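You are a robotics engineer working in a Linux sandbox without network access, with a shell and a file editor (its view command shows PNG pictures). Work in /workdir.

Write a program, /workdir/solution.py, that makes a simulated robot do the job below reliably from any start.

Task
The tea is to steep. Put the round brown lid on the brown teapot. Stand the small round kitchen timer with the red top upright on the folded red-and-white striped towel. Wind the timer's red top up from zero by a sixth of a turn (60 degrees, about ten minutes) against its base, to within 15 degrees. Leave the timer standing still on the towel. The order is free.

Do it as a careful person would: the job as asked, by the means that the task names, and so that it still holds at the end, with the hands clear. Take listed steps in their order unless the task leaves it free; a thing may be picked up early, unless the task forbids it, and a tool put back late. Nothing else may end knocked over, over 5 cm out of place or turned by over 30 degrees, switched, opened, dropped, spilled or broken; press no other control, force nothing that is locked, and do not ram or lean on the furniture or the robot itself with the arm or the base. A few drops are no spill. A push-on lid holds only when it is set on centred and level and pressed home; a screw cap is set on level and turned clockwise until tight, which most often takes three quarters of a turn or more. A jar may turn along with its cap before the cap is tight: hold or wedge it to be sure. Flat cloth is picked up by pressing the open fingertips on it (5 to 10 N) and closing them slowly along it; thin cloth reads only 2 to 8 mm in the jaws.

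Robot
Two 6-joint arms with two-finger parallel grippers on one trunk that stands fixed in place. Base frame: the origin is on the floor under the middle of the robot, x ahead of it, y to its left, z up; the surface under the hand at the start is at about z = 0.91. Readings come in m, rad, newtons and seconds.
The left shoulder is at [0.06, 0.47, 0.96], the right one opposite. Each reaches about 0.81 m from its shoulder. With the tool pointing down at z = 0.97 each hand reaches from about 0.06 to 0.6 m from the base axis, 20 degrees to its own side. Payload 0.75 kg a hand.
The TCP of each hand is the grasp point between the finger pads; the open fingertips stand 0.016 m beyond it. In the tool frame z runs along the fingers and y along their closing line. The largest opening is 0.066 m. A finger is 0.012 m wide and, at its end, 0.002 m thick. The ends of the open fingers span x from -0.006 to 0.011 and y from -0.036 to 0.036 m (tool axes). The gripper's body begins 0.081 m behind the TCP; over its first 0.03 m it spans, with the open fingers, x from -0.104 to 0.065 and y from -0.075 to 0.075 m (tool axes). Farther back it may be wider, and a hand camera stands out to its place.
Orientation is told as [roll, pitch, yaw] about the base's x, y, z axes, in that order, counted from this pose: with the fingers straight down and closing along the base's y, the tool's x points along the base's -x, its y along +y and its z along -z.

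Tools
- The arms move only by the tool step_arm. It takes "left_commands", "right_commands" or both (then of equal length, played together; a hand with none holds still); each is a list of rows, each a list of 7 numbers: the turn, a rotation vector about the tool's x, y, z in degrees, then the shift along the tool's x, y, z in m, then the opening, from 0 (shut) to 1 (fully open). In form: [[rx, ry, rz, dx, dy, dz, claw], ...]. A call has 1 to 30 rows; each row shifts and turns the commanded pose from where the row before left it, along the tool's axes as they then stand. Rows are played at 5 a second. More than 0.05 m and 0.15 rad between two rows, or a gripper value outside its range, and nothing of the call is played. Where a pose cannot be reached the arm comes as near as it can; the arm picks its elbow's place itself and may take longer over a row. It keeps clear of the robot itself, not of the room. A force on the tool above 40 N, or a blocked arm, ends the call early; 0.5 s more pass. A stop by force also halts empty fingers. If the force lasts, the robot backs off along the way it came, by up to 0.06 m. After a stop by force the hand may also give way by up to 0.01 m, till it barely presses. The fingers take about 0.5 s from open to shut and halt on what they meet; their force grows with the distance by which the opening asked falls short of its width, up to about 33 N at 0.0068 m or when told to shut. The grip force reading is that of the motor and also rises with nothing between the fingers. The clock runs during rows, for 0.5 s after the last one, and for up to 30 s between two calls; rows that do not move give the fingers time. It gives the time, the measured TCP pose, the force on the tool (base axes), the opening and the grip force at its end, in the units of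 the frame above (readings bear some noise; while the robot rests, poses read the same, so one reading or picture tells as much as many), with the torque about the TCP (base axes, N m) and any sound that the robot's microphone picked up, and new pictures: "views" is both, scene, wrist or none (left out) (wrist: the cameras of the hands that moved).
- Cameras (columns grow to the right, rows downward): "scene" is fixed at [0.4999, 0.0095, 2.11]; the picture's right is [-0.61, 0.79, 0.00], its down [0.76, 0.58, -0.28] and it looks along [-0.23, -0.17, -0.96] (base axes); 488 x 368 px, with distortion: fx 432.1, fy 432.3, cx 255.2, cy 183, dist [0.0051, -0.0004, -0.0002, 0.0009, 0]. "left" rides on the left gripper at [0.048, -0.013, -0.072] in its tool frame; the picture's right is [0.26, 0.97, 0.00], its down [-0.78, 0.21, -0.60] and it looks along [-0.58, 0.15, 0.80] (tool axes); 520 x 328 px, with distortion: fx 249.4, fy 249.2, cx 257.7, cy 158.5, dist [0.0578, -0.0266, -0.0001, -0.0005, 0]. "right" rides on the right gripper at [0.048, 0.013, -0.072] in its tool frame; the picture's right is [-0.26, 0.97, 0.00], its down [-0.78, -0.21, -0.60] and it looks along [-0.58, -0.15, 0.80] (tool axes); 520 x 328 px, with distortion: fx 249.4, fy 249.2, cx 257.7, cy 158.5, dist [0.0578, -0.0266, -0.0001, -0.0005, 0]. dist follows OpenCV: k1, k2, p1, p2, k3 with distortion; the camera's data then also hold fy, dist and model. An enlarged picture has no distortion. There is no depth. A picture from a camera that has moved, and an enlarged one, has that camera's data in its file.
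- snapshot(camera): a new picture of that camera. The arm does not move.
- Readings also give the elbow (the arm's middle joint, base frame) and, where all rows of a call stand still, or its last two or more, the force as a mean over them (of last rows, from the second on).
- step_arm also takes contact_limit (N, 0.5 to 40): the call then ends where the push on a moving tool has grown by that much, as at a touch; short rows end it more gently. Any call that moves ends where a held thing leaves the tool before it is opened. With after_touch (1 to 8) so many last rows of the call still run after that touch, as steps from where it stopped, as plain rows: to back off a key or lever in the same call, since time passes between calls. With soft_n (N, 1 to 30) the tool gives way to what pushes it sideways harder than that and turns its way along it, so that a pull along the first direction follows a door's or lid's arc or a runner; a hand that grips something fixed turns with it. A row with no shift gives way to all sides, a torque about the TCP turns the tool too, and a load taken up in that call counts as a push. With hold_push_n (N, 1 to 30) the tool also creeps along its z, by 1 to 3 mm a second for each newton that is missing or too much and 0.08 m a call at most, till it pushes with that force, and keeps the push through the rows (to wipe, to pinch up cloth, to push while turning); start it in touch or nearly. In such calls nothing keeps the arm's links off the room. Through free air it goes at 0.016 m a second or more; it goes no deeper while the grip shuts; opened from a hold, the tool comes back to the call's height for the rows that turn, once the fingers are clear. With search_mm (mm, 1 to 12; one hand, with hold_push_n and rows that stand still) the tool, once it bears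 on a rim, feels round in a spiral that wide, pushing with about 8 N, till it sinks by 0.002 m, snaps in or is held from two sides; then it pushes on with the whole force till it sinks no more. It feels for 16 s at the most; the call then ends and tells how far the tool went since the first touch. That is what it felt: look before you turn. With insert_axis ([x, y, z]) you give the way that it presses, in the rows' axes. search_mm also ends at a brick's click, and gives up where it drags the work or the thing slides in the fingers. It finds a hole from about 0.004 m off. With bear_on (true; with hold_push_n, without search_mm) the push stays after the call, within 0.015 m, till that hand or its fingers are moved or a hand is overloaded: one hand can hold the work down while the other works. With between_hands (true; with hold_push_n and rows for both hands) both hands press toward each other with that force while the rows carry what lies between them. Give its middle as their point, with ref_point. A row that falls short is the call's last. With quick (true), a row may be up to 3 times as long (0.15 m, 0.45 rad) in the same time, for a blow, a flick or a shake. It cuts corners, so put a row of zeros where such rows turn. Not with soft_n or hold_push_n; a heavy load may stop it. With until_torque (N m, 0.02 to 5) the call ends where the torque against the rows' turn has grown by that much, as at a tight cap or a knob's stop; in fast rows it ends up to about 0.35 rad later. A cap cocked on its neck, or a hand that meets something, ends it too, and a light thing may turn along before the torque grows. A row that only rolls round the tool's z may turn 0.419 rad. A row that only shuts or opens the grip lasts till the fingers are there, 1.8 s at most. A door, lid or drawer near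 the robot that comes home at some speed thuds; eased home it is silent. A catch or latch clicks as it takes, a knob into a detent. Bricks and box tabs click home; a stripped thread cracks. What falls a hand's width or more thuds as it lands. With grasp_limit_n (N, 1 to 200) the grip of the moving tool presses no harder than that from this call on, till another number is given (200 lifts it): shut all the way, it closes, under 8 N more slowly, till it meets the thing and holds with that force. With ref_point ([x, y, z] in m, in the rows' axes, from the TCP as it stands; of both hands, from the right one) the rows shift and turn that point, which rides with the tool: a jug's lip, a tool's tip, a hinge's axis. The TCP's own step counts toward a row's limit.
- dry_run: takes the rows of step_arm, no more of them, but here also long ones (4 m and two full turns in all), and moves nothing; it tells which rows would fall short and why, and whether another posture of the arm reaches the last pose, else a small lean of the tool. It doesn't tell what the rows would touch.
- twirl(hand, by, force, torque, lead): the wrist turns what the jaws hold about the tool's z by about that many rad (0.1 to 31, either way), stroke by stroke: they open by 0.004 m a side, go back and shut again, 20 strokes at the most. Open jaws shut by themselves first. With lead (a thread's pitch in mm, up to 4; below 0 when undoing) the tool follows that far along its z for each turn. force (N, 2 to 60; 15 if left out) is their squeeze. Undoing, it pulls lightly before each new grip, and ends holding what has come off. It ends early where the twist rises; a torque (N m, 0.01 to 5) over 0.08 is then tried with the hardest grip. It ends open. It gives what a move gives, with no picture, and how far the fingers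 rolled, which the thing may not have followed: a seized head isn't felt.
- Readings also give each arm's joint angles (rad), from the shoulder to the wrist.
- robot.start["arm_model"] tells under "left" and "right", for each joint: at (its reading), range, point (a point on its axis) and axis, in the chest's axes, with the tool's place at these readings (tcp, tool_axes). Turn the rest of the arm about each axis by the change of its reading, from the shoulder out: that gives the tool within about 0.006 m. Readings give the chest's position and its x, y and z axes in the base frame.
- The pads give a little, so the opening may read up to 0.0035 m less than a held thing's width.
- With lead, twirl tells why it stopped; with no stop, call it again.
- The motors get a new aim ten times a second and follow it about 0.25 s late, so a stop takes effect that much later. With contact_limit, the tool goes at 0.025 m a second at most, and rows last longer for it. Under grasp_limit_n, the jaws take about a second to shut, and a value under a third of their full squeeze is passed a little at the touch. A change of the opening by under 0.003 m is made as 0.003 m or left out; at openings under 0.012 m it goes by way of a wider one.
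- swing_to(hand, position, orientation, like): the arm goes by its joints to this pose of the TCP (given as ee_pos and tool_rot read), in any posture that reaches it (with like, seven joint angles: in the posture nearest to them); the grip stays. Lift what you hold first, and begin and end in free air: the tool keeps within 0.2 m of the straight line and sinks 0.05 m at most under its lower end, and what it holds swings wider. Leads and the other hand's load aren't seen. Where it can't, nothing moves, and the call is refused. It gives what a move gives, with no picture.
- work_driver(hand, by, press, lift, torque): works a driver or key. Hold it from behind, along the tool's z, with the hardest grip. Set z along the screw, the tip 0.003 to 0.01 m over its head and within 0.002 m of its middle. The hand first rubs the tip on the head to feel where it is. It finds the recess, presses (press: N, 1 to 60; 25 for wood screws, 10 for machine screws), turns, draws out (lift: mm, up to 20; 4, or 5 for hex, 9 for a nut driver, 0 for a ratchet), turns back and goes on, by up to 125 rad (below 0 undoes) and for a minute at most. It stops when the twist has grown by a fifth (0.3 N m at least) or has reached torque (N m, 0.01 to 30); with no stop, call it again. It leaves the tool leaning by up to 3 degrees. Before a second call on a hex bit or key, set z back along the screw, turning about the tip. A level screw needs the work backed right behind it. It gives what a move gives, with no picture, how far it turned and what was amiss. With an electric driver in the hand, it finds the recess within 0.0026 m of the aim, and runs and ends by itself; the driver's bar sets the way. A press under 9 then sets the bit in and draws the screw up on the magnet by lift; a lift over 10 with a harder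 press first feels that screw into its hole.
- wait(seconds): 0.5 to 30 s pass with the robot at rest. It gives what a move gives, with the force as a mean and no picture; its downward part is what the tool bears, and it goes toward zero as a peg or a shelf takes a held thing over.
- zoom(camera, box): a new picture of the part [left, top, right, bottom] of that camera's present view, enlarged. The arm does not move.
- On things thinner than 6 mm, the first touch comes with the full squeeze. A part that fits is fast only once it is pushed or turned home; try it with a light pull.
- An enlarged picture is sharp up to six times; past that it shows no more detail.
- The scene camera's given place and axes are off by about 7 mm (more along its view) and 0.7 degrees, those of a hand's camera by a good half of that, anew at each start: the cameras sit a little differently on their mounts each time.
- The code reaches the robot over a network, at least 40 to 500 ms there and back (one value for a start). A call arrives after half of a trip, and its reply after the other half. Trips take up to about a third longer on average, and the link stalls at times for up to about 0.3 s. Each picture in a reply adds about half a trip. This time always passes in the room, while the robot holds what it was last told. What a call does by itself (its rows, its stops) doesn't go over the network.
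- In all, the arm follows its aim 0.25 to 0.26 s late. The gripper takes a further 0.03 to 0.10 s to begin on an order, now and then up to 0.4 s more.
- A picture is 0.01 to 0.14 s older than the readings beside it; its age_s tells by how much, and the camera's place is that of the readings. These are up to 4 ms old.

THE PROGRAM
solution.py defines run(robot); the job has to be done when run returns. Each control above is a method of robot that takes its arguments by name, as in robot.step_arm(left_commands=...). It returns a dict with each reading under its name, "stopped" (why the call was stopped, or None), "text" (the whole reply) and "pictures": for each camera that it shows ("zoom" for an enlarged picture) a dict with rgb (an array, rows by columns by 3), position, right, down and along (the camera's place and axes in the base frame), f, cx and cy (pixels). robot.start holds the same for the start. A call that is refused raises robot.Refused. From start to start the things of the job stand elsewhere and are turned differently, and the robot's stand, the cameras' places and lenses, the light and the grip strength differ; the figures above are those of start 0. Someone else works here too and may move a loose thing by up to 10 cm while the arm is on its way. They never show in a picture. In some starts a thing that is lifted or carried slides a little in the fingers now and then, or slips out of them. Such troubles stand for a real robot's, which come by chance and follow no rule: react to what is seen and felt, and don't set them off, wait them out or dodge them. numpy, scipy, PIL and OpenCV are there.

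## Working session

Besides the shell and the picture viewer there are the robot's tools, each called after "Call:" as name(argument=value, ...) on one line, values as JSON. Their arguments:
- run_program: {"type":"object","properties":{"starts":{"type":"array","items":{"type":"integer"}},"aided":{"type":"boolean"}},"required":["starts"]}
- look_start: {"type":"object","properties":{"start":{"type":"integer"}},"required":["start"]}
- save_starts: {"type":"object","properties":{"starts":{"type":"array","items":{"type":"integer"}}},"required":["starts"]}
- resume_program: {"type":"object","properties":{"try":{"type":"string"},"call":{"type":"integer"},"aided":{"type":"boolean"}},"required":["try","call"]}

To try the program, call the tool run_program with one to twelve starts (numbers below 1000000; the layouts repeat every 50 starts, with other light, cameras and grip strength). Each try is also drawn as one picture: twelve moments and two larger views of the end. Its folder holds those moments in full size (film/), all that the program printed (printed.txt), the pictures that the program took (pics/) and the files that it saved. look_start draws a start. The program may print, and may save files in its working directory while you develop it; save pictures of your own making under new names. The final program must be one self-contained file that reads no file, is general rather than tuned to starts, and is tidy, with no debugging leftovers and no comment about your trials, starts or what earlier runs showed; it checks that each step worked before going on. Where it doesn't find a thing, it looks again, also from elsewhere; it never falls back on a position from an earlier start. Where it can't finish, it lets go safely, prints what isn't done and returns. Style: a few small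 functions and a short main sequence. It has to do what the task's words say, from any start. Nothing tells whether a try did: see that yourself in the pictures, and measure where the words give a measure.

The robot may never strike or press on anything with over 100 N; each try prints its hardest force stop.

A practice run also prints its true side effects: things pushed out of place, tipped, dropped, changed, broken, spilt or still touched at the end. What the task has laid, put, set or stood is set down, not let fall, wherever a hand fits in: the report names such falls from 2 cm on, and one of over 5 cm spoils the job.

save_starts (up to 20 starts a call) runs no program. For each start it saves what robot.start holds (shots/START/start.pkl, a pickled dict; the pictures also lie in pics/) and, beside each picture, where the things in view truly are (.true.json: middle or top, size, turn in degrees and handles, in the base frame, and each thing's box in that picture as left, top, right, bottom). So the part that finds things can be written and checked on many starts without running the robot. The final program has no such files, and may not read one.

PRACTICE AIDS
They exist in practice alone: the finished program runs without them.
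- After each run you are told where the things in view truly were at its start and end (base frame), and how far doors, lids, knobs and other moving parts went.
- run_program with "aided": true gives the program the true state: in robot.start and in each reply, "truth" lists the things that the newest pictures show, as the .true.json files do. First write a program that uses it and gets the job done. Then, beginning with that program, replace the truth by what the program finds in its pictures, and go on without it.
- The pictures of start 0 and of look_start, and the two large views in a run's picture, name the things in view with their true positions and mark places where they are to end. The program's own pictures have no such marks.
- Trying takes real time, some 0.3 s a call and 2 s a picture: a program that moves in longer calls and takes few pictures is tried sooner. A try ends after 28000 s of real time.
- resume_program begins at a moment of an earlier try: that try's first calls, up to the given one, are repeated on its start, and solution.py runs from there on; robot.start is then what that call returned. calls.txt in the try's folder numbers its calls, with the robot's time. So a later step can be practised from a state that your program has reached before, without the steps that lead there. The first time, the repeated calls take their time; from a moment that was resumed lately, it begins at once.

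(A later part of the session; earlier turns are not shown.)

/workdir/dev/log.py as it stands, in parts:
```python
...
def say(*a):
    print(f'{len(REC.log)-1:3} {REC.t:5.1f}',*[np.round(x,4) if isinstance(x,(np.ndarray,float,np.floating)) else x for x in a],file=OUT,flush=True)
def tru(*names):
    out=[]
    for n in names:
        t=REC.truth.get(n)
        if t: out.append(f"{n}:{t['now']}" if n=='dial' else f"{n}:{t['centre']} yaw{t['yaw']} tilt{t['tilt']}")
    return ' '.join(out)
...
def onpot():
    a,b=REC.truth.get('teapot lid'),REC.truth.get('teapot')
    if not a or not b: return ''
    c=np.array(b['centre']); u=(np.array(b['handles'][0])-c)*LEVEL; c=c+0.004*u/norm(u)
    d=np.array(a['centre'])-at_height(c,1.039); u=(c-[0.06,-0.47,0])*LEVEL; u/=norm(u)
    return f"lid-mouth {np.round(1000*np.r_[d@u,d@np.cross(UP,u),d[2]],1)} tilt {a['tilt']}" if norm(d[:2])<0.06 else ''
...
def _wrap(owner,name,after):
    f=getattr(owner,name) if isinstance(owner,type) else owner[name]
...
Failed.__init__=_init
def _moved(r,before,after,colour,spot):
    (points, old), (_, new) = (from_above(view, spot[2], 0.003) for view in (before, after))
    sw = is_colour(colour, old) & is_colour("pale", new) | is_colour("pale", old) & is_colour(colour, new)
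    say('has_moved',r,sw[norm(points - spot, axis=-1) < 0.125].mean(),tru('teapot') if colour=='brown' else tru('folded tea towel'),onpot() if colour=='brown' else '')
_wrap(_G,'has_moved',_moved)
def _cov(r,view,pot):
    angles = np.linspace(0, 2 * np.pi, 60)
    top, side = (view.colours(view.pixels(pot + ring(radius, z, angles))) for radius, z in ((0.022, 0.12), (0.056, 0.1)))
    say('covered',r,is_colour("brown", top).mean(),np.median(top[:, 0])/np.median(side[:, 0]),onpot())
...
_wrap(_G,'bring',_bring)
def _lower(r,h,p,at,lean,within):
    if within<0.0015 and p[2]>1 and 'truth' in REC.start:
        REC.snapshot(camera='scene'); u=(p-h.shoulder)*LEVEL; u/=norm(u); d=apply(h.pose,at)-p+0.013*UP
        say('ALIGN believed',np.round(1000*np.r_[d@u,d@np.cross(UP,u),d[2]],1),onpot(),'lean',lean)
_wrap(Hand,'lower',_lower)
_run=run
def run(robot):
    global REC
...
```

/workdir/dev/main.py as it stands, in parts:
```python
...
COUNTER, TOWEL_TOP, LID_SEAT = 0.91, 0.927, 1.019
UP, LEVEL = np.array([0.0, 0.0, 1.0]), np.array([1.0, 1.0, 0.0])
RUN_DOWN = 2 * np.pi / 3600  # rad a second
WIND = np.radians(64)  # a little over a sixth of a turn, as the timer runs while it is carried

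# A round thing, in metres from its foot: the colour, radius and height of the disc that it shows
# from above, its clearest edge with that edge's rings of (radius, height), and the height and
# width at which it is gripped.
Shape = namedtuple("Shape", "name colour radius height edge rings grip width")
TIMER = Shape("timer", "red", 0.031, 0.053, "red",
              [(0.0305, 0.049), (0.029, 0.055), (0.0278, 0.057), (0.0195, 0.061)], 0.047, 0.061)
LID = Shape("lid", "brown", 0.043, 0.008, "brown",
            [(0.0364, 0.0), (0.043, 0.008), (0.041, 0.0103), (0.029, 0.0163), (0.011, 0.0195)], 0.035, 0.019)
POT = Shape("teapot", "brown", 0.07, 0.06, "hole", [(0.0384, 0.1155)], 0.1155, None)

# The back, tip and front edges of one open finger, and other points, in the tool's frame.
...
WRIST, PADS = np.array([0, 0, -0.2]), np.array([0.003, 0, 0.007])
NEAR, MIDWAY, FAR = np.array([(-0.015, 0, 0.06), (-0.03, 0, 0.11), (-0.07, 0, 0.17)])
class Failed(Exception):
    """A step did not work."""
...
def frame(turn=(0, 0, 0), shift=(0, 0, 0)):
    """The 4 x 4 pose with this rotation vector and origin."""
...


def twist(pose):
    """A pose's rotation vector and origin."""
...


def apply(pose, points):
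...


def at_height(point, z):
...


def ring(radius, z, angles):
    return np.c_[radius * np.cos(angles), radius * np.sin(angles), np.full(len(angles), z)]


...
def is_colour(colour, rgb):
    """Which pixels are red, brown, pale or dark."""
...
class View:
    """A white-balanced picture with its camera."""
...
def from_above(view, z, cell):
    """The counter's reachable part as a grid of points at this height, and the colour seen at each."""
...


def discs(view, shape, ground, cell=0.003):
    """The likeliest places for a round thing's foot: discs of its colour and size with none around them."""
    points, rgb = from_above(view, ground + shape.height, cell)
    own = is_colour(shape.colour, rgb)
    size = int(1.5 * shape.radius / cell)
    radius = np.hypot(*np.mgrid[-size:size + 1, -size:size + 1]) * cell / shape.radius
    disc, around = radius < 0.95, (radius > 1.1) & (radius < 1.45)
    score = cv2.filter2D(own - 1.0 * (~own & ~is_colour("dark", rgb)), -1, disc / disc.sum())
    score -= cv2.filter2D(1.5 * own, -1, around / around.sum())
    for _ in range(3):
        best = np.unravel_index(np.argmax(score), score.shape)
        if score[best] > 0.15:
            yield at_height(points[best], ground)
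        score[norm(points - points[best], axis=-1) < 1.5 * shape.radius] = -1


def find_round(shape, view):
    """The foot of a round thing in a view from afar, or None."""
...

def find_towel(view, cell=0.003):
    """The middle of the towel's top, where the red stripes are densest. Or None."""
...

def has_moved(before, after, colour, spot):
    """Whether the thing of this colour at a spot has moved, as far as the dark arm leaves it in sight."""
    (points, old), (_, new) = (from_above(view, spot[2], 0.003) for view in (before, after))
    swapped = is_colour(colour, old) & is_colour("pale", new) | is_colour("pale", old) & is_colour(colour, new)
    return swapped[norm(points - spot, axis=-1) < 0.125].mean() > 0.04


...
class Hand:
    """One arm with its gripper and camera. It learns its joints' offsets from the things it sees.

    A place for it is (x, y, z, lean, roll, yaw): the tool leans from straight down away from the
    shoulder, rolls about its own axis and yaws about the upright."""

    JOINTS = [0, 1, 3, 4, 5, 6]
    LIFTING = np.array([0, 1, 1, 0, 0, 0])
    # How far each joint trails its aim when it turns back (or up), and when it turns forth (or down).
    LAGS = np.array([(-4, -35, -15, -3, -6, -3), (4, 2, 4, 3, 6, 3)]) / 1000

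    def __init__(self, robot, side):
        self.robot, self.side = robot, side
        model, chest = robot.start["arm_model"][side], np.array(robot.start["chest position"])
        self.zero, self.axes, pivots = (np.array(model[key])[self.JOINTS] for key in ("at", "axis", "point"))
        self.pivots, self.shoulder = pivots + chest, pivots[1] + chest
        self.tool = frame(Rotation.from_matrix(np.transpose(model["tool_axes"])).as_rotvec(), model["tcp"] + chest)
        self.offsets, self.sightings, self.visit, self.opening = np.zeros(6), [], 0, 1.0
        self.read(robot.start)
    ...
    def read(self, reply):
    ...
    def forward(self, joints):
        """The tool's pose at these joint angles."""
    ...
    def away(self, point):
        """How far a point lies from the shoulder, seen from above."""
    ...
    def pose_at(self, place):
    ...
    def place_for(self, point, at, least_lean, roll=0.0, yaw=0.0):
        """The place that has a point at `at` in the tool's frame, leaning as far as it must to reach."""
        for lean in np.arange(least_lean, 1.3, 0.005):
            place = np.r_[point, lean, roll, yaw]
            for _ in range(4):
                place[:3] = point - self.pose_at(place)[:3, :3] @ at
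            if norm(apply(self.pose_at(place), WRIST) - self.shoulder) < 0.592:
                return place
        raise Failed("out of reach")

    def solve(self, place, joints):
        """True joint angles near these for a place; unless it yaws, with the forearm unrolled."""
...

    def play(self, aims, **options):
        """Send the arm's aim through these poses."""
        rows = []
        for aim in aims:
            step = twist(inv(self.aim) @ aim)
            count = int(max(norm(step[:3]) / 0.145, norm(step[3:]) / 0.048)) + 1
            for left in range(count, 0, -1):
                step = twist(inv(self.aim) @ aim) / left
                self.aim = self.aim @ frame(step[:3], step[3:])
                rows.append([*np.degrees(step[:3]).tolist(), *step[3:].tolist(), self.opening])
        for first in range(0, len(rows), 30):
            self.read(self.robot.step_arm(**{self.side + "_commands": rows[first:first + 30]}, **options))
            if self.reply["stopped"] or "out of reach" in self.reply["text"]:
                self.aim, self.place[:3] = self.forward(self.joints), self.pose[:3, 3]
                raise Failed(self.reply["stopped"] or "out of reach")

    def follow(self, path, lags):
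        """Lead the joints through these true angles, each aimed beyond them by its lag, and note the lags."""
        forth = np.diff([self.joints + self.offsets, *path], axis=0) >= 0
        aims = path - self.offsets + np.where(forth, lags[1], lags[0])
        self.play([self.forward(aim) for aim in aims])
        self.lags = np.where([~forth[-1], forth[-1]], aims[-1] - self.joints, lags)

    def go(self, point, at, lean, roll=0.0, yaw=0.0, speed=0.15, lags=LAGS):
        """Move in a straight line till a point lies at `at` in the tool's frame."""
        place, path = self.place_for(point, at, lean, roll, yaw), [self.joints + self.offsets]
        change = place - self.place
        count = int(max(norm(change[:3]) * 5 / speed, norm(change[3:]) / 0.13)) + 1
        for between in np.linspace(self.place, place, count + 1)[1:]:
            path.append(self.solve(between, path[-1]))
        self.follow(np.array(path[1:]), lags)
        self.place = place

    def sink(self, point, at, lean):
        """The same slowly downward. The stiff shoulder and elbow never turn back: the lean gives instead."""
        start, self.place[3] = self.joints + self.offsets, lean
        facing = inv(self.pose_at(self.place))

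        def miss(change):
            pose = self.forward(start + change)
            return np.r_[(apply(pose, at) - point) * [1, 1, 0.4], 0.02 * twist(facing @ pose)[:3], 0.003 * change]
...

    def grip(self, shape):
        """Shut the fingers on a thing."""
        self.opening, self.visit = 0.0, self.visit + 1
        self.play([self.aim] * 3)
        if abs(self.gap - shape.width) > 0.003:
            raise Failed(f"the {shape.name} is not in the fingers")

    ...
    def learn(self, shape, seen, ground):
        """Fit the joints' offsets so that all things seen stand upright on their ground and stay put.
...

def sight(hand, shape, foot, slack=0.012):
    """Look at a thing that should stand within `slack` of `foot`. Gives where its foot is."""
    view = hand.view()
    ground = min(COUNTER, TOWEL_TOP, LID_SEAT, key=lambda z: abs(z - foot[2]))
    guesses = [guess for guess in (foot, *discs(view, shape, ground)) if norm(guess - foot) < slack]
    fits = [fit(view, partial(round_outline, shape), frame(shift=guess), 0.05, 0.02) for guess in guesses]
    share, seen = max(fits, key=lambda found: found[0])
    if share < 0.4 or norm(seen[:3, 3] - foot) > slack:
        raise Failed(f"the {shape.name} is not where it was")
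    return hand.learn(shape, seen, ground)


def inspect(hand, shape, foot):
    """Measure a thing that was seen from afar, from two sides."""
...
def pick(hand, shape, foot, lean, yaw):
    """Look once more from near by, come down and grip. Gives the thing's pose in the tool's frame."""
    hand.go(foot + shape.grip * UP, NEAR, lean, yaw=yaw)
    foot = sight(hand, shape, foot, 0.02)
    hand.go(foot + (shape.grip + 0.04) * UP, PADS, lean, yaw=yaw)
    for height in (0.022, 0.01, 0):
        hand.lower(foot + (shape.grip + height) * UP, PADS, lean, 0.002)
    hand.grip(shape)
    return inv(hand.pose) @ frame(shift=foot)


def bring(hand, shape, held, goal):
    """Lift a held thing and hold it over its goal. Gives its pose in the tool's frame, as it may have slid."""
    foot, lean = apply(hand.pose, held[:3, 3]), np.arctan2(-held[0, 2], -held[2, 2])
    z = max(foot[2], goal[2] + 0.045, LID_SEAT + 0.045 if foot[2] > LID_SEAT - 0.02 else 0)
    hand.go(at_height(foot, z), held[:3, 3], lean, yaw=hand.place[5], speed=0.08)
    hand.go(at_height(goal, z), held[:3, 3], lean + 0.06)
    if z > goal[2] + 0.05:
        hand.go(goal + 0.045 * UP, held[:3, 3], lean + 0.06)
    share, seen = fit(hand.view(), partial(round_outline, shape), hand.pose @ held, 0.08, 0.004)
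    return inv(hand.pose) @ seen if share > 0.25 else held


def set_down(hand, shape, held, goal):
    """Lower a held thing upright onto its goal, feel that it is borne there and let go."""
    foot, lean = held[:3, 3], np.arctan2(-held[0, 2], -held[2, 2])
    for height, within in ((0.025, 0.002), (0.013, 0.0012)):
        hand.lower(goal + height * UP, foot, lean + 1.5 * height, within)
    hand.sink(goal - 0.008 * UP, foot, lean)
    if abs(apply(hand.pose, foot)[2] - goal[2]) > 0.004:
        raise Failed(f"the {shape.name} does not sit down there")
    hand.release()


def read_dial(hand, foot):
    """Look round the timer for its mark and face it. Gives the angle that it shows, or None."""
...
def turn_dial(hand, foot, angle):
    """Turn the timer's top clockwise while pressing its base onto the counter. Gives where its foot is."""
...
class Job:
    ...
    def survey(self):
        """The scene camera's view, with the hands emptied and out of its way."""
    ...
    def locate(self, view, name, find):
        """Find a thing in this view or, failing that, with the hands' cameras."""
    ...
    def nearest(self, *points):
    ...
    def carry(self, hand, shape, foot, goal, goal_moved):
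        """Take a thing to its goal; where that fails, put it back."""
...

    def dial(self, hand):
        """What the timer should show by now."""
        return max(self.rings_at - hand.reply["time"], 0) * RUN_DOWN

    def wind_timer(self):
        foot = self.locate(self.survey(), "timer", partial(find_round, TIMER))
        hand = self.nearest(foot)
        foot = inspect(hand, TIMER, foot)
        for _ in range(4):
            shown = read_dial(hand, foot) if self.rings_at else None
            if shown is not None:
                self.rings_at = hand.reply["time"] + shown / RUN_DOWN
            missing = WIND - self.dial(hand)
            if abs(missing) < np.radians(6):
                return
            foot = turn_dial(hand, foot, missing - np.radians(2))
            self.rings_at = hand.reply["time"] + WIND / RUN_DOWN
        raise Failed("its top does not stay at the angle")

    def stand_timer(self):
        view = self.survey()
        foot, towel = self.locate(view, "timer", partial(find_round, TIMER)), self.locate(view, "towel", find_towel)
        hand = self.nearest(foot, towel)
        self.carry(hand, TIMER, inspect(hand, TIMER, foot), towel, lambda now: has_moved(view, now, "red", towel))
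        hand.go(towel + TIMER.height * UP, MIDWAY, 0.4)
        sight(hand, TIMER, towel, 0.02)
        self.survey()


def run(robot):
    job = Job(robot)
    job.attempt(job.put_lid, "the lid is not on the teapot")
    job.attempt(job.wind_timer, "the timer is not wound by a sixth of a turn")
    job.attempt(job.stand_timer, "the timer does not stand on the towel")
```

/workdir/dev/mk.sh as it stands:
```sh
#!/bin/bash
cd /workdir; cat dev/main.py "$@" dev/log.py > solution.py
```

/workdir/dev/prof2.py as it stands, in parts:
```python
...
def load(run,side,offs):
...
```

```bash
cd /workdir && cp dev/main.py dev/old/main_v2.py && python3 - <<'EOF'
s=open('dev/main.py').read()
def rep(a,b,n=1):
    global s
    assert s.count(a)==n,(s.count(a),a)
    s=s.replace(a,b)
rep('WIND = np.radians(64)  # a little','WIND = np.radians(65)  # a little')
rep('''# from above, its clearest edge with that edge's rings of (radius, height), and the height and
# width at which it is gripped.
Shape = namedtuple("Shape", "name colour radius height edge rings grip width")
TIMER = Shape("timer", "red", 0.031, 0.053, "red",
              [(0.0305, 0.049), (0.029, 0.055), (0.0278, 0.057), (0.0195, 0.061)], 0.047, 0.061)
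LID = Shape("lid", "brown", 0.043, 0.008, "brown",
            [(0.0364, 0.0), (0.043, 0.008), (0.041, 0.0103), (0.029, 0.0163), (0.011, 0.0195)], 0.035, 0.019)
POT = Shape("teapot", "brown", 0.07, 0.06, "hole", [(0.0384, 0.1155)], 0.1155, None)
''','''# from above, its clearest edge with that edge's rings of (radius, height), the height and width
# at which it is gripped, and the level at which it is carried.
Shape = namedtuple("Shape", "name colour radius height edge rings grip width level")
TIMER = Shape("timer", "red", 0.031, 0.053, "red",
              [(0.0305, 0.049), (0.029, 0.055), (0.0278, 0.057), (0.0195, 0.061)],
              0.047, 0.061, TOWEL_TOP + 0.028)
LID = Shape("lid", "brown", 0.043, 0.008, "brown",
            [(0.0364, 0.0), (0.043, 0.008), (0.041, 0.0103), (0.029, 0.0163), (0.011, 0.0195)],
            0.035, 0.019, LID_SEAT + 0.042)
POT = Shape("teapot", "brown", 0.07, 0.06, "hole", [(0.0384, 0.1155)], 0.1155, None, None)
''')
rep('''    """The likeliest places for a round thing's foot: discs of its colour and size with none around them."""
''','''    """The likeliest places for a round thing's foot: discs of its colour and size.

    On the towel's stripes only a full disc counts, elsewhere one with none of its colour around it."""
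''')
rep('''    score -= cv2.filter2D(1.5 * own, -1, around / around.sum())
''','''    score -= 0.72 if ground == TOWEL_TOP else cv2.filter2D(1.5 * own, -1, around / around.sum())
''')
rep('''def has_moved(before, after, colour, spot):
    """Whether the thing of this colour at a spot has moved, as far as the dark arm leaves it in sight."""
    (points, old), (_, new) = (from_above(view, spot[2], 0.003) for view in (before, after))
    swapped = is_colour(colour, old) & is_colour("pale", new) | is_colour("pale", old) & is_colour(colour, new)
    return swapped[norm(points - spot, axis=-1) < 0.125].mean() > 0.04
''','''def find_timer(view):
    """The timer's foot on the counter or else on the towel. Or None."""
    foot, towel = find_round(TIMER, view), find_towel(view)
    if foot is not None or towel is None:
        return foot
    return next((spot for spot in discs(view, TIMER, TOWEL_TOP) if norm(spot - towel) < 0.12), None)


def has_moved(before, after, colour, spot):
    """Whether the thing of this colour at a spot has moved, as far as the dark arm leaves it in sight."""
    def kinds(view):
        points, rgb = from_above(view, spot[2], 0.003)
        rgb = rgb[norm(points - spot, axis=-1) < 0.125]
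        return 1 * is_colour(colour, rgb) - is_colour("pale", rgb)

    change = kinds(after) - kinds(before)
    return np.mean(change == -2) > 0.02 or np.mean(change == 2) > 0.05


def is_on_towel(view):
    """Whether the timer shows its whole top well within the towel."""
    towel = find_towel(view)
    return towel is not None and any(norm(foot - towel) < 0.045 for foot in discs(view, TIMER, TOWEL_TOP))
''')
rep('''    # How far each joint trails its aim when it turns back (or up), and when it turns forth (or down).
    LAGS = np.array([(-4, -35, -15, -3, -6, -3), (4, 2, 4, 3, 6, 3)]) / 1000
''','''    # How far each joint trails its aim when it turns back (or up), and when it turns forth (or down),
    # and what the arm's weight adds to that for each metre of reach.
    LAGS = np.array([(-4, -6, -18, -3, -6, -3), (4, 10, 3, 3, 6, 3)]) / 1000
    SAGS = np.array([(0, -80, 0, 0, 0, 0), (0, -30, 0, 0, 0, 0)]) / 1000
''')
rep('''        """The place that has a point at `at` in the tool's frame, leaning as far as it must to reach."""
''','''        """The place that has a point at `at` in the tool's frame, leaning as far as it must to reach.

        The arm is stretched to its full length only where the tool leans far already."""
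''')
rep('''            if norm(apply(self.pose_at(place), WRIST) - self.shoulder) < 0.592:
''','''            if norm(apply(self.pose_at(place), WRIST) - self.shoulder) < np.interp(lean, (0.8, 1.05), (0.574, 0.592)):
''')
a=s.index('    def play(self'); b=s.index('    def grip(self')
s=s[:a]+'''    def play(self, aims, **options):
        """Send the arm's aim through these poses. Gives whether it got to the last one.

        In a stretched arm the joints' friction alone can read as a force that stops it."""
        rows = []
        for aim in aims:
            step = twist(inv(self.aim) @ aim)
            count = int(max(norm(step[:3]) / 0.145, norm(step[3:]) / 0.048)) + 1
            for left in range(count, 0, -1):
                step = twist(inv(self.aim) @ aim) / left
                self.aim = self.aim @ frame(step[:3], step[3:])
                rows.append([*np.degrees(step[:3]).tolist(), *step[3:].tolist(), self.opening])
        for first in range(0, len(rows), 30):
            self.read(self.robot.step_arm(**{self.side + "_commands": rows[first:first + 30]}, **options))
            trouble = self.reply["stopped"] or ("out of reach" in self.reply["text"] and "out of reach")
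            if trouble:
                self.aim = self.forward(self.joints)
                if "force" in trouble and norm(apply(self.pose, WRIST) - self.shoulder) > 0.54:
                    return False
                raise Failed(trouble)
        return True

    def aims(self, path, lags):
        """The aims that lead the joints through these true angles: each lies beyond them by its lag."""
        forth = np.diff([self.joints + self.offsets, *path], axis=0) >= 0
        return path - self.offsets + np.where(forth, lags[1], lags[0])

    def go(self, point, at, lean, roll=0.0, yaw=0.0, speed=0.15, lags=None):
        """Move in a straight line till a point lies at `at` in the tool's frame."""
        place, path = self.place_for(point, at, lean, roll, yaw), [self.joints + self.offsets]
        change = place - self.place
        count = int(max(norm(change[:3]) * 5 / speed, norm(change[3:]) / 0.13)) + 1
        places, done = np.linspace(self.place, place, count + 1), 0
        for between in places[1:]:
            path.append(self.solve(between, path[-1]))
        self.lags = self.LAGS + self.SAGS * self.away(apply(self.pose_at(place), WRIST)) if lags is None else lags
        for _ in range(6):
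            try:
                if self.play(map(self.forward, self.aims(np.array(path[done + 1:]), self.lags))):
                    break
            finally:
                done = np.argmin(norm(path[:-1] - self.joints - self.offsets, axis=1))
                self.place = places[done]
        else:
            raise Failed("the arm is held back")
        self.place = place

    def sink(self, point, at, lean):
        """The same slowly downward. The stiff shoulder and elbow never turn back: the lean gives instead."""
        start, self.place[3] = self.joints + self.offsets, lean
        facing, now = inv(self.pose_at(self.place)), apply(self.pose, at)
        point = at_height(point, min(point[2], now[2]))

        def miss(change):
            pose = self.forward(start + change)
            return np.r_[(apply(pose, at) - point) * [1, 1, 0.4], 0.02 * twist(facing @ pose)[:3], 0.003 * change]

        change = least_squares(miss, np.full(6, 0.01), bounds=(self.LIFTING - 1, 1), x_scale=0.01, gtol=1e-12).x
        aims = self.aims(np.linspace(start, start + change, int(norm(now - point) / 0.008) + 2)[1:], self.lags)
        if self.play(map(self.forward, aims)):
            self.lags = np.where([change < 0, change >= 0], aims[-1] - self.joints, self.lags)
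        self.place[:3] = self.pose[:3, 3]

    def lower(self, point, at, lean):
        """Sink till the point is at its spot in the tool's frame."""
        for _ in range(6):
            self.sink(point, at, lean)
            miss = apply(self.pose, at) - point
            if norm(miss[:2]) < 0.0018 and miss[2] < 0.002:
                return
            if norm(self.aim[:3, 3] - self.forward(self.joints)[:3, 3]) > 0.025:
                break
        if norm(miss[:2]) > 0.004 or miss[2] > 0.004:
            raise Failed("something is in the hand's way")

    def park(self):
        """Draw back, clear of everything, and swing out of the scene camera's way."""
        home = np.r_[self.shoulder + [0.19, 0.06 * self.shoulder[1], 0.2], 0, 0, 0]
        if self.place is not None and np.allclose(self.place, home):
            return
        if self.place is not None:
            self.go(at_height(self.place, max(self.place[2], 1.11)), 0.04 * UP, *self.place[3:])
        self.place, self.aim, self.visit = None, self.pose_at(home), self.visit + 1
        angles = Rotation.from_matrix(self.aim[:3, :3] @ np.diag([-1, 1, -1])).as_euler("xyz")
        self.read(self.robot.swing_to(hand=self.side, position=home[:3].tolist(), orientation=angles.tolist(),
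                                      like=self.robot.start[self.side + "_joint angles"]))
        if self.reply["stopped"]:
            raise Failed(self.reply["stopped"])
        self.place = home

'''+s[b:]
rep('''    view = hand.view()
    ground = min(COUNTER, TOWEL_TOP, LID_SEAT, key=lambda z: abs(z - foot[2]))
    guesses = [guess for guess in (foot, *discs(view, shape, ground)) if norm(guess - foot) < slack]
''','''    view = hand.view()
    guesses = [guess for guess in (foot, *discs(view, shape, ground_under(foot))) if norm(guess - foot) < slack]
''')
rep('''    return hand.learn(shape, seen, ground)
''','''    return hand.learn(shape, seen, ground_under(seen[:3, 3]))
''')
rep('''def ring(radius, z, angles):''','''def ground_under(foot):
    return min(COUNTER, TOWEL_TOP, LID_SEAT, key=lambda z: abs(z - foot[2]))


def ring(radius, z, angles):''')
rep('def sight(hand, shape, foot, slack=0.012):','def sight(hand, shape, foot, slack):')
rep('''        hand.lower(foot + (shape.grip + height) * UP, PADS, lean, 0.002)
''','''        hand.lower(foot + (shape.grip + height) * UP, PADS, lean)
''')
rep('''    z = max(foot[2], goal[2] + 0.045, LID_SEAT + 0.045 if foot[2] > LID_SEAT - 0.02 else 0)
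    hand.go(at_height(foot, z), held[:3, 3], lean, yaw=hand.place[5], speed=0.08)
    hand.go(at_height(goal, z), held[:3, 3], lean + 0.06)
    if z > goal[2] + 0.05:
        hand.go(goal + 0.045 * UP, held[:3, 3], lean + 0.06)
''','''    hand.go(at_height(foot, shape.level), held[:3, 3], lean, yaw=hand.place[5], speed=0.08)
    hand.go(at_height(goal, shape.level), held[:3, 3], lean + 0.05, speed=0.12)
    if shape.level > goal[2] + 0.05:
        hand.go(goal + 0.04 * UP, held[:3, 3], lean + 0.05)
''')
rep('''    for height, within in ((0.025, 0.002), (0.013, 0.0012)):
        hand.lower(goal + height * UP, foot, lean + 1.5 * height, within)
''','''    for height in (0.024, 0.013):
        hand.lower(goal + height * UP, foot, lean + 1.5 * height)
''')
rep('''    def dial(self, hand):
        """What the timer should show by now."""
        return max(self.rings_at - hand.reply["time"], 0) * RUN_DOWN
''','''    def dial(self):
        """What the timer should show by now."""
        return max(self.rings_at - max(hand.reply["time"] for hand in self.hands), 0) * RUN_DOWN
''')
a=s.index('    def wind_timer(self'); b=s.index('def run(robot)')
s=s[:a]+'''    def wind_timer(self):
        foot = self.locate(self.survey(), "timer", find_timer)
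        hand = self.nearest(foot)
        foot = inspect(hand, TIMER, foot)
        for _ in range(4):
            shown = read_dial(hand, foot) if self.rings_at else None
            if shown is not None:
                self.rings_at = hand.reply["time"] + shown / RUN_DOWN
            missing = WIND - self.dial()
            if abs(missing) < np.radians(8):
                return
            foot = turn_dial(hand, foot, missing + np.copysign(SLACK, missing))
            self.rings_at = hand.reply["time"] + WIND / RUN_DOWN
        raise Failed("its top does not stay at the angle")

    def stand_timer(self):
        view = self.survey()
        if is_on_towel(view):
            return
        if 0 < self.dial() < WIND - np.radians(11):  # it has run down during an earlier try
            self.wind_timer()
            view = self.survey()
        foot, towel = self.locate(view, "timer", find_timer), self.locate(view, "towel", find_towel)
        hand = self.nearest(foot, towel)
        hand.go(towel, 1.5 * FAR, 0.1)
        middle = find_towel(hand.view())
        if middle is None or norm(middle - towel) > 0.06:
            raise Failed("the towel is not where it was")
        self.carry(hand, TIMER, inspect(hand, TIMER, foot), middle, lambda now: has_moved(view, now, "red", towel))
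        if not is_on_towel(self.survey()):
            raise Failed("the timer does not show on the towel")


'''+s[b:]
rep('''WIND = np.radians(65)  # a little over a sixth of a turn, as the timer runs while it is carried
''','''WIND = np.radians(65)  # a little over a sixth of a turn, as the timer runs while it is carried
SLACK = np.radians(2.5)  # what the wrist and the pads lose of a turn
''')
open('dev/main.py','w').write(s)

s=open('dev/log.py').read()
a=s.index('def _moved'); b=s.index("_wrap(_G,'has_moved'")
s=s[:a]+'''def _moved(r,before,after,colour,spot):
    def kinds(view):
        points, rgb = from_above(view, spot[2], 0.003)
        rgb = rgb[norm(points - spot, axis=-1) < 0.125]
        return 1 * is_colour(colour, rgb) - is_colour("pale", rgb)
    c = kinds(after) - kinds(before)
    say('has_moved',r,np.mean(c==-2),np.mean(c==2),tru('teapot') if colour=='brown' else tru('folded tea towel'),onpot() if colour=='brown' else '')
'''+s[b:]
s=s.replace("def _lower(r,h,p,at,lean,within):\n    if within<0.0015 and p[2]>1 and","def _lower(r,h,p,at,lean):\n    if abs(p[2]-LID_SEAT-0.013)<0.004 and h.holding and")
s=s.replace("_run=run\n","_wrap(_G,'find_towel',lambda r,v:say('towel',r,tru('folded tea towel')) if v.pose[2,3]<1.8 else None)\n_wrap(_G,'is_on_towel',lambda r,v:say('on_towel',r,tru('kitchen timer','dial','folded tea towel')))\n_run=run\n")
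open('dev/log.py','w').write(s)
EOF
cat > dev/t_ontowel.py <<'EOF'
import pickle,sys,glob,json,numpy as np
sys.path.insert(0,'dev')
from main import *
def best(view,cell=0.003):
    shape=TIMER; towel=find_towel(view)
    points, rgb = from_above(view, TOWEL_TOP + shape.height, cell)
    own = is_colour(shape.colour, rgb)
    size = int(1.5 * shape.radius / cell)
    radius = np.hypot(*np.mgrid[-size:size + 1, -size:size + 1]) * cell / shape.radius
    disc = radius < 0.95; out=[]
    for o in (own,own&~is_colour('pale',rgb)):
        score = cv2.filter2D(o - 1.0 * (~o & ~is_colour("dark", rgb)), -1, disc / disc.sum())
        out.append(score[norm((points-towel)[...,:2],axis=-1)<0.07].max().round(2))
    return out,is_on_towel(view)
for run in sorted(glob.glob('runs/01[3-9]*')):
    log,ex=pickle.load(open(f'{run}/log.pkl','rb'))
    r=[r for n,k,r in log if n=='snapshot'][-1]
    print(run,*best(View(r['pictures']['scene'])))
print(np.array([best(View(pickle.load(open(f'shots/{s}/start.pkl','rb'))['pictures']['scene']))[0] for s in range(40)]).T)
EOF
python3 dev/t_ontowel.py
```

```text
runs/013_start0 [np.float64(1.0), np.float64(0.97)] True
runs/013_start10 [np.float64(0.52), np.float64(0.41)] False
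runs/013_start16 [np.float64(0.56), np.float64(0.49)] False
runs/013_start21 [np.float64(0.54), np.float64(0.45)] False
runs/013_start22 [np.float64(1.0), np.float64(1.0)] True
runs/013_start7 [np.float64(0.54), np.float64(0.53)] FalseTraceback (most recent call last):
  File "/workdir/dev/t_ontowel.py", line 19, in <module>
    print(np.array([best(View(pickle.load(open(f'shots/{s}/start.pkl','rb'))['pictures']['scene']))[0] for s in range(40)]).T)
                    ~~~~^^^^^^^^^^^^^^^^^^^^^^^^^^^^^^^^^^^^^^^^^^^^^^^^^^^^^^^^^^^^^^^^^^^^^^^^^^^
  File "/workdir/dev/t_ontowel.py", line 13, in best
    out.append(score[norm((points-towel)[...,:2],axis=-1)<0.07].max().round(2))
                           ~~~~~~^~~~~~
TypeError: unsupported operand type(s) for -: 'float' and 'NoneType'
```

```bash
cd /workdir && sed -i 's/    points, rgb = from_above(view, TOWEL_TOP + shape.height, cell)/    if towel is None: return [0,0],False\n&/' dev/t_ontowel.py && python3 dev/t_ontowel.py | tail -8; dev/mk.sh; python3 -c "import ast;ast.parse(open('/workdir/solution.py').read())"
```

```text
runs/013_start22 [np.float64(1.0), np.float64(1.0)] True
runs/013_start7 [np.float64(0.54), np.float64(0.53)] False
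[[0.6  0.57 0.56 0.55 0.6  0.56 0.57 0.54 0.54 0.56 0.52 0.58 0.59 0.55
  0.6  0.58 0.55 0.56 0.59 0.56 0.57 0.58 0.56 0.55 0.56 0.58 0.55 0.56
  0.58 0.65 0.54 0.56 0.56 0.55 0.53 0.54 0.   0.58 0.56 0.58]
 [0.6  0.57 0.56 0.54 0.59 0.54 0.57 0.54 0.52 0.56 0.4  0.58 0.59 0.52
  0.46 0.58 0.47 0.47 0.57 0.53 0.56 0.58 0.56 0.47 0.54 0.58 0.5  0.56
  0.47 0.65 0.52 0.45 0.48 0.52 0.49 0.52 0.   0.52 0.54 0.52]]
```

```bash
cd /workdir && sed -i 's/score -= 0.72 if ground/score -= 0.68 if ground/' dev/main.py && dev/mk.sh
```

```text
(no output)
```

Call:
run_program(starts=[7,10,16,36,1,28], aided=true)

```text
start 7: the program ran to its end; ended at 445 s after 300 calls; force stops 0; side effects: none; picture: runs/014_start7/film.png
truly, at the start (base frame, m): teapot lid middle [0.492, -0.267, 0.93], turned 84.0 degrees; teapot middle [0.67, -0.294, 0.969], turned 90.0 degrees; kitchen timer middle [0.408, 0.094, 0.927], turned -11.0 degrees; folded tea towel middle [0.468, -0.093, 0.918], turned -81.0 degrees; dial middle [0.408, 0.094, 0.958], turned to 0.0 degrees (shut 0.0, open 355.0); mug middle [0.45, 0.481, 0.965], turned -90.0 degrees; kitchen scale tare button middle [0.579, 0.65, 0.929], slid to -0.0 (shut 0.0, open 0.002)
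truly, at the end (base frame, m): teapot lid middle [0.672, -0.288, 1.039], turned 68.0 degrees; teapot middle [0.67, -0.294, 0.969], turned 90.0 degrees; kitchen timer middle [0.478, 0.055, 0.927], turned -117.0 degrees; folded tea towel middle [0.468, -0.093, 0.918], turned -81.0 degrees; dial middle [0.478, 0.055, 0.958], turned to 54.2 degrees (shut 0.0, open 355.0)
truly, parts that move: dial turns from 0 (shut) to 355 (open) degrees: 0 at the start, 0 to 66.9 on the way, 54.2 at the end; kitchen scale tare button slides from 0 (shut) to 2 (open) mm: -0 at the start, -0 to -0 on the way, -0 at the end; wide unit top drawer slides from 0 (shut) to 420 (open) mm: 0 at the start, 0 to 0 on the way, 0 at the end; kettle switch turns from 0 (shut) to 14 (open) degrees: 0 at the start, 0 to 0 on the way, 0 at the end; kettle lid turns from 0 (shut) to 82 (open) degrees: -0 at the start, -0 to -0 on the way, -0 at the end
Not done: the timer does not stand on the towel (the place for the timer has moved).

start 10: the program ran to its end; ended at 134 s after 92 calls; force stops 0; side effects: none; picture: runs/014_start10/film.png
truly, at the start (base frame, m): teapot lid middle [0.515, -0.217, 0.93], turned -9.0 degrees; teapot middle [0.696, -0.105, 0.969], turned -89.0 degrees; kitchen timer middle [0.349, 0.198, 0.927], turned -174.0 degrees; folded tea towel middle [0.502, 0.007, 0.918], turned -9.0 degrees; dial middle [0.349, 0.198, 0.958], turned to 0.0 degrees (shut 0.0, open 355.0)
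truly, at the end (base frame, m): teapot lid middle [0.694, -0.11, 1.039], turned -32.0 degrees; teapot middle [0.696, -0.105, 0.969], turned -89.0 degrees; kitchen timer middle [0.496, 0.008, 0.944], turned -178.0 degrees; folded tea towel middle [0.502, 0.007, 0.918], turned -9.0 degrees; dial middle [0.496, 0.008, 0.974], turned to 64.2 degrees (shut 0.0, open 355.0); mug middle [0.5, 0.631, 0.965], turned -90.0 degrees
truly, parts that move: dial turns from 0 (shut) to 355 (open) degrees: 0 at the start, 0 to 68.8 on the way, 64.2 at the end; wide unit top drawer slides from 0 (shut) to 420 (open) mm: 0 at the start, 0 to 0 on the way, 0 at the end; spray bottle trigger turns from 0 (shut) to 20 (open) degrees: -0 at the start, -0 to -0 on the way, -0 at the end

start 16: the program ran to its end; ended at 262 s after 195 calls; force stops 0; side effects: none; picture: runs/014_start16/film.png
truly, at the start (base frame, m): teapot lid middle [0.517, -0.271, 0.93], turned 12.0 degrees; teapot middle [0.67, -0.144, 0.969], turned 90.0 degrees; kitchen timer middle [0.33, 0.172, 0.927], turned -49.0 degrees; folded tea towel middle [0.483, 0.0, 0.918], turned 13.0 degrees; dial middle [0.33, 0.172, 0.958], turned to 0.0 degrees (shut 0.0, open 355.0)
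truly, at the end (base frame, m): teapot lid middle [0.554, -0.176, 0.93], turned -32.0 degrees; teapot middle [0.67, -0.144, 0.969], turned 90.0 degrees; kitchen timer middle [0.481, 0.005, 0.944], turned -52.0 degrees; folded tea towel middle [0.483, 0.0, 0.918], turned 13.0 degrees; dial middle [0.481, 0.005, 0.974], turned to 60.5 degrees (shut 0.0, open 355.0); measuring jug middle [0.625, 0.335, 0.982], turned -130.0 degrees
truly, parts that move: dial turns from 0 (shut) to 355 (open) degrees: 0 at the start, 0 to 65.7 on the way, 60.5 at the end; wide unit top drawer slides from 0 (shut) to 420 (open) mm: 0 at the start, 0 to 0 on the way, 0 at the end; spray bottle trigger turns from 0 (shut) to 20 (open) degrees: -0 at the start, -0 to -0 on the way, -0 at the end
Not done: the lid is not on the teapot (the place for the lid has moved).

start 36: the program ran to its end; ended at 137 s after 94 calls; force stops 0; side effects: none; picture: runs/014_start36/film.png
truly, at the start (base frame, m): teapot lid middle [0.421, -0.138, 0.93], turned -97.0 degrees; teapot middle [0.594, -0.19, 0.969], turned -82.0 degrees; kitchen timer middle [0.272, 0.228, 0.927], turned 123.0 degrees; folded tea towel middle [0.383, 0.044, 0.918], turned -80.0 degrees; dial middle [0.272, 0.228, 0.958], turned to 0.0 degrees (shut 0.0, open 355.0); measuring jug middle [0.575, 0.335, 0.982], turned -130.0 degrees; cereal bowl middle [0.69, 0.16, 0.944], turned -90.0 degrees
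truly, at the end (base frame, m): teapot lid middle [0.595, -0.194, 1.039], turned -111.0 degrees; teapot middle [0.594, -0.19, 0.969], turned -82.0 degrees; kitchen timer middle [0.386, 0.046, 0.944], turned 118.0 degrees; folded tea towel middle [0.383, 0.044, 0.918], turned -80.0 degrees; dial middle [0.386, 0.046, 0.974], turned to 58.9 degrees (shut 0.0, open 355.0); mug middle [0.4, 0.631, 0.965], turned -90.0 degrees; measuring jug middle [0.575, 0.335, 0.982], turned -130.0 degrees
truly, parts that move: dial turns from 0 (shut) to 355 (open) degrees: 0 at the start, 0 to 66.9 on the way, 58.9 at the end; wide unit top drawer slides from 0 (shut) to 420 (open) mm: 0 at the start, 0 to 0 on the way, 0 at the end; kettle switch turns from 0 (shut) to 14 (open) degrees: 0 at the start, 0 to 0 on the way, 0 at the end

start 1: the program ran to its end; ended at 149 s after 113 calls; force stops 0; side effects: none; picture: runs/014_start1/film.png
truly, at the start (base frame, m): teapot lid middle [0.356, -0.236, 0.93], turned 14.0 degrees; teapot middle [0.62, -0.194, 0.969], turned 90.0 degrees; kitchen timer middle [0.29, 0.045, 0.927], turned -104.0 degrees; folded tea towel middle [0.46, 0.01, 0.918], turned -90.0 degrees; dial middle [0.29, 0.045, 0.958], turned to 0.0 degrees (shut 0.0, open 355.0); measuring jug middle [0.575, 0.285, 0.982], turned -130.0 degrees
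truly, at the end (base frame, m): teapot lid middle [0.618, -0.191, 1.039], turned 0.0 degrees; teapot middle [0.62, -0.194, 0.969], turned 90.0 degrees; kitchen timer middle [0.444, 0.006, 0.944], turned -118.0 degrees; folded tea towel middle [0.466, 0.009, 0.918], turned -90.0 degrees; dial middle [0.444, 0.006, 0.974], turned to 55.2 degrees (shut 0.0, open 355.0); mug middle [0.4, 0.581, 0.965], turned -90.0 degrees; measuring jug middle [0.575, 0.285, 0.982], turned -130.0 degrees; kitchen scale tare button middle [0.529, 0.75, 0.929], slid to -0.0 (shut 0.0, open 0.002)
truly, parts that move: dial turns from 0 (shut) to 355 (open) degrees: 0 at the start, 0 to 62 on the way, 55.2 at the end; kitchen scale tare button slides from 0 (shut) to 2 (open) mm: -0 at the start, -0 to -0 on the way, -0 at the end; kettle switch turns from 0 (shut) to 14 (open) degrees: 0 at the start, 0 to 0 on the way, 0 at the end

start 28: the program ran to its end; ended at 145 s after 95 calls; force stops 0; side effects: none; picture: runs/014_start28/film.png
truly, at the start (base frame, m): teapot lid middle [0.511, -0.29, 0.93], turned -90.0 degrees; teapot middle [0.714, -0.142, 0.969], turned 81.0 degrees; kitchen timer middle [0.421, 0.281, 0.927], turned 177.0 degrees; folded tea towel middle [0.475, 0.047, 0.918], turned -70.0 degrees; dial middle [0.421, 0.281, 0.958], turned to 0.0 degrees (shut 0.0, open 355.0)
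truly, at the end (base frame, m): teapot lid middle [0.715, -0.139, 1.039], turned -110.0 degrees; teapot middle [0.714, -0.142, 0.969], turned 81.0 degrees; kitchen timer middle [0.47, 0.051, 0.944], turned 156.0 degrees; folded tea towel middle [0.475, 0.047, 0.918], turned -70.0 degrees; dial middle [0.47, 0.051, 0.974], turned to 57.2 degrees (shut 0.0, open 355.0); mug middle [0.5, 0.631, 0.965], turned -90.0 degrees
truly, parts that move: dial turns from 0 (shut) to 355 (open) degrees: 0 at the start, 0 to 64.3 on the way, 57.2 at the end; wide unit top drawer slides from 0 (shut) to 420 (open) mm: 0 at the start, 0 to 0 on the way, 0 at the end; kettle switch turns from 0 (shut) to 14 (open) degrees: 0 at the start, 0 to 0 on the way, 0 at the end
```

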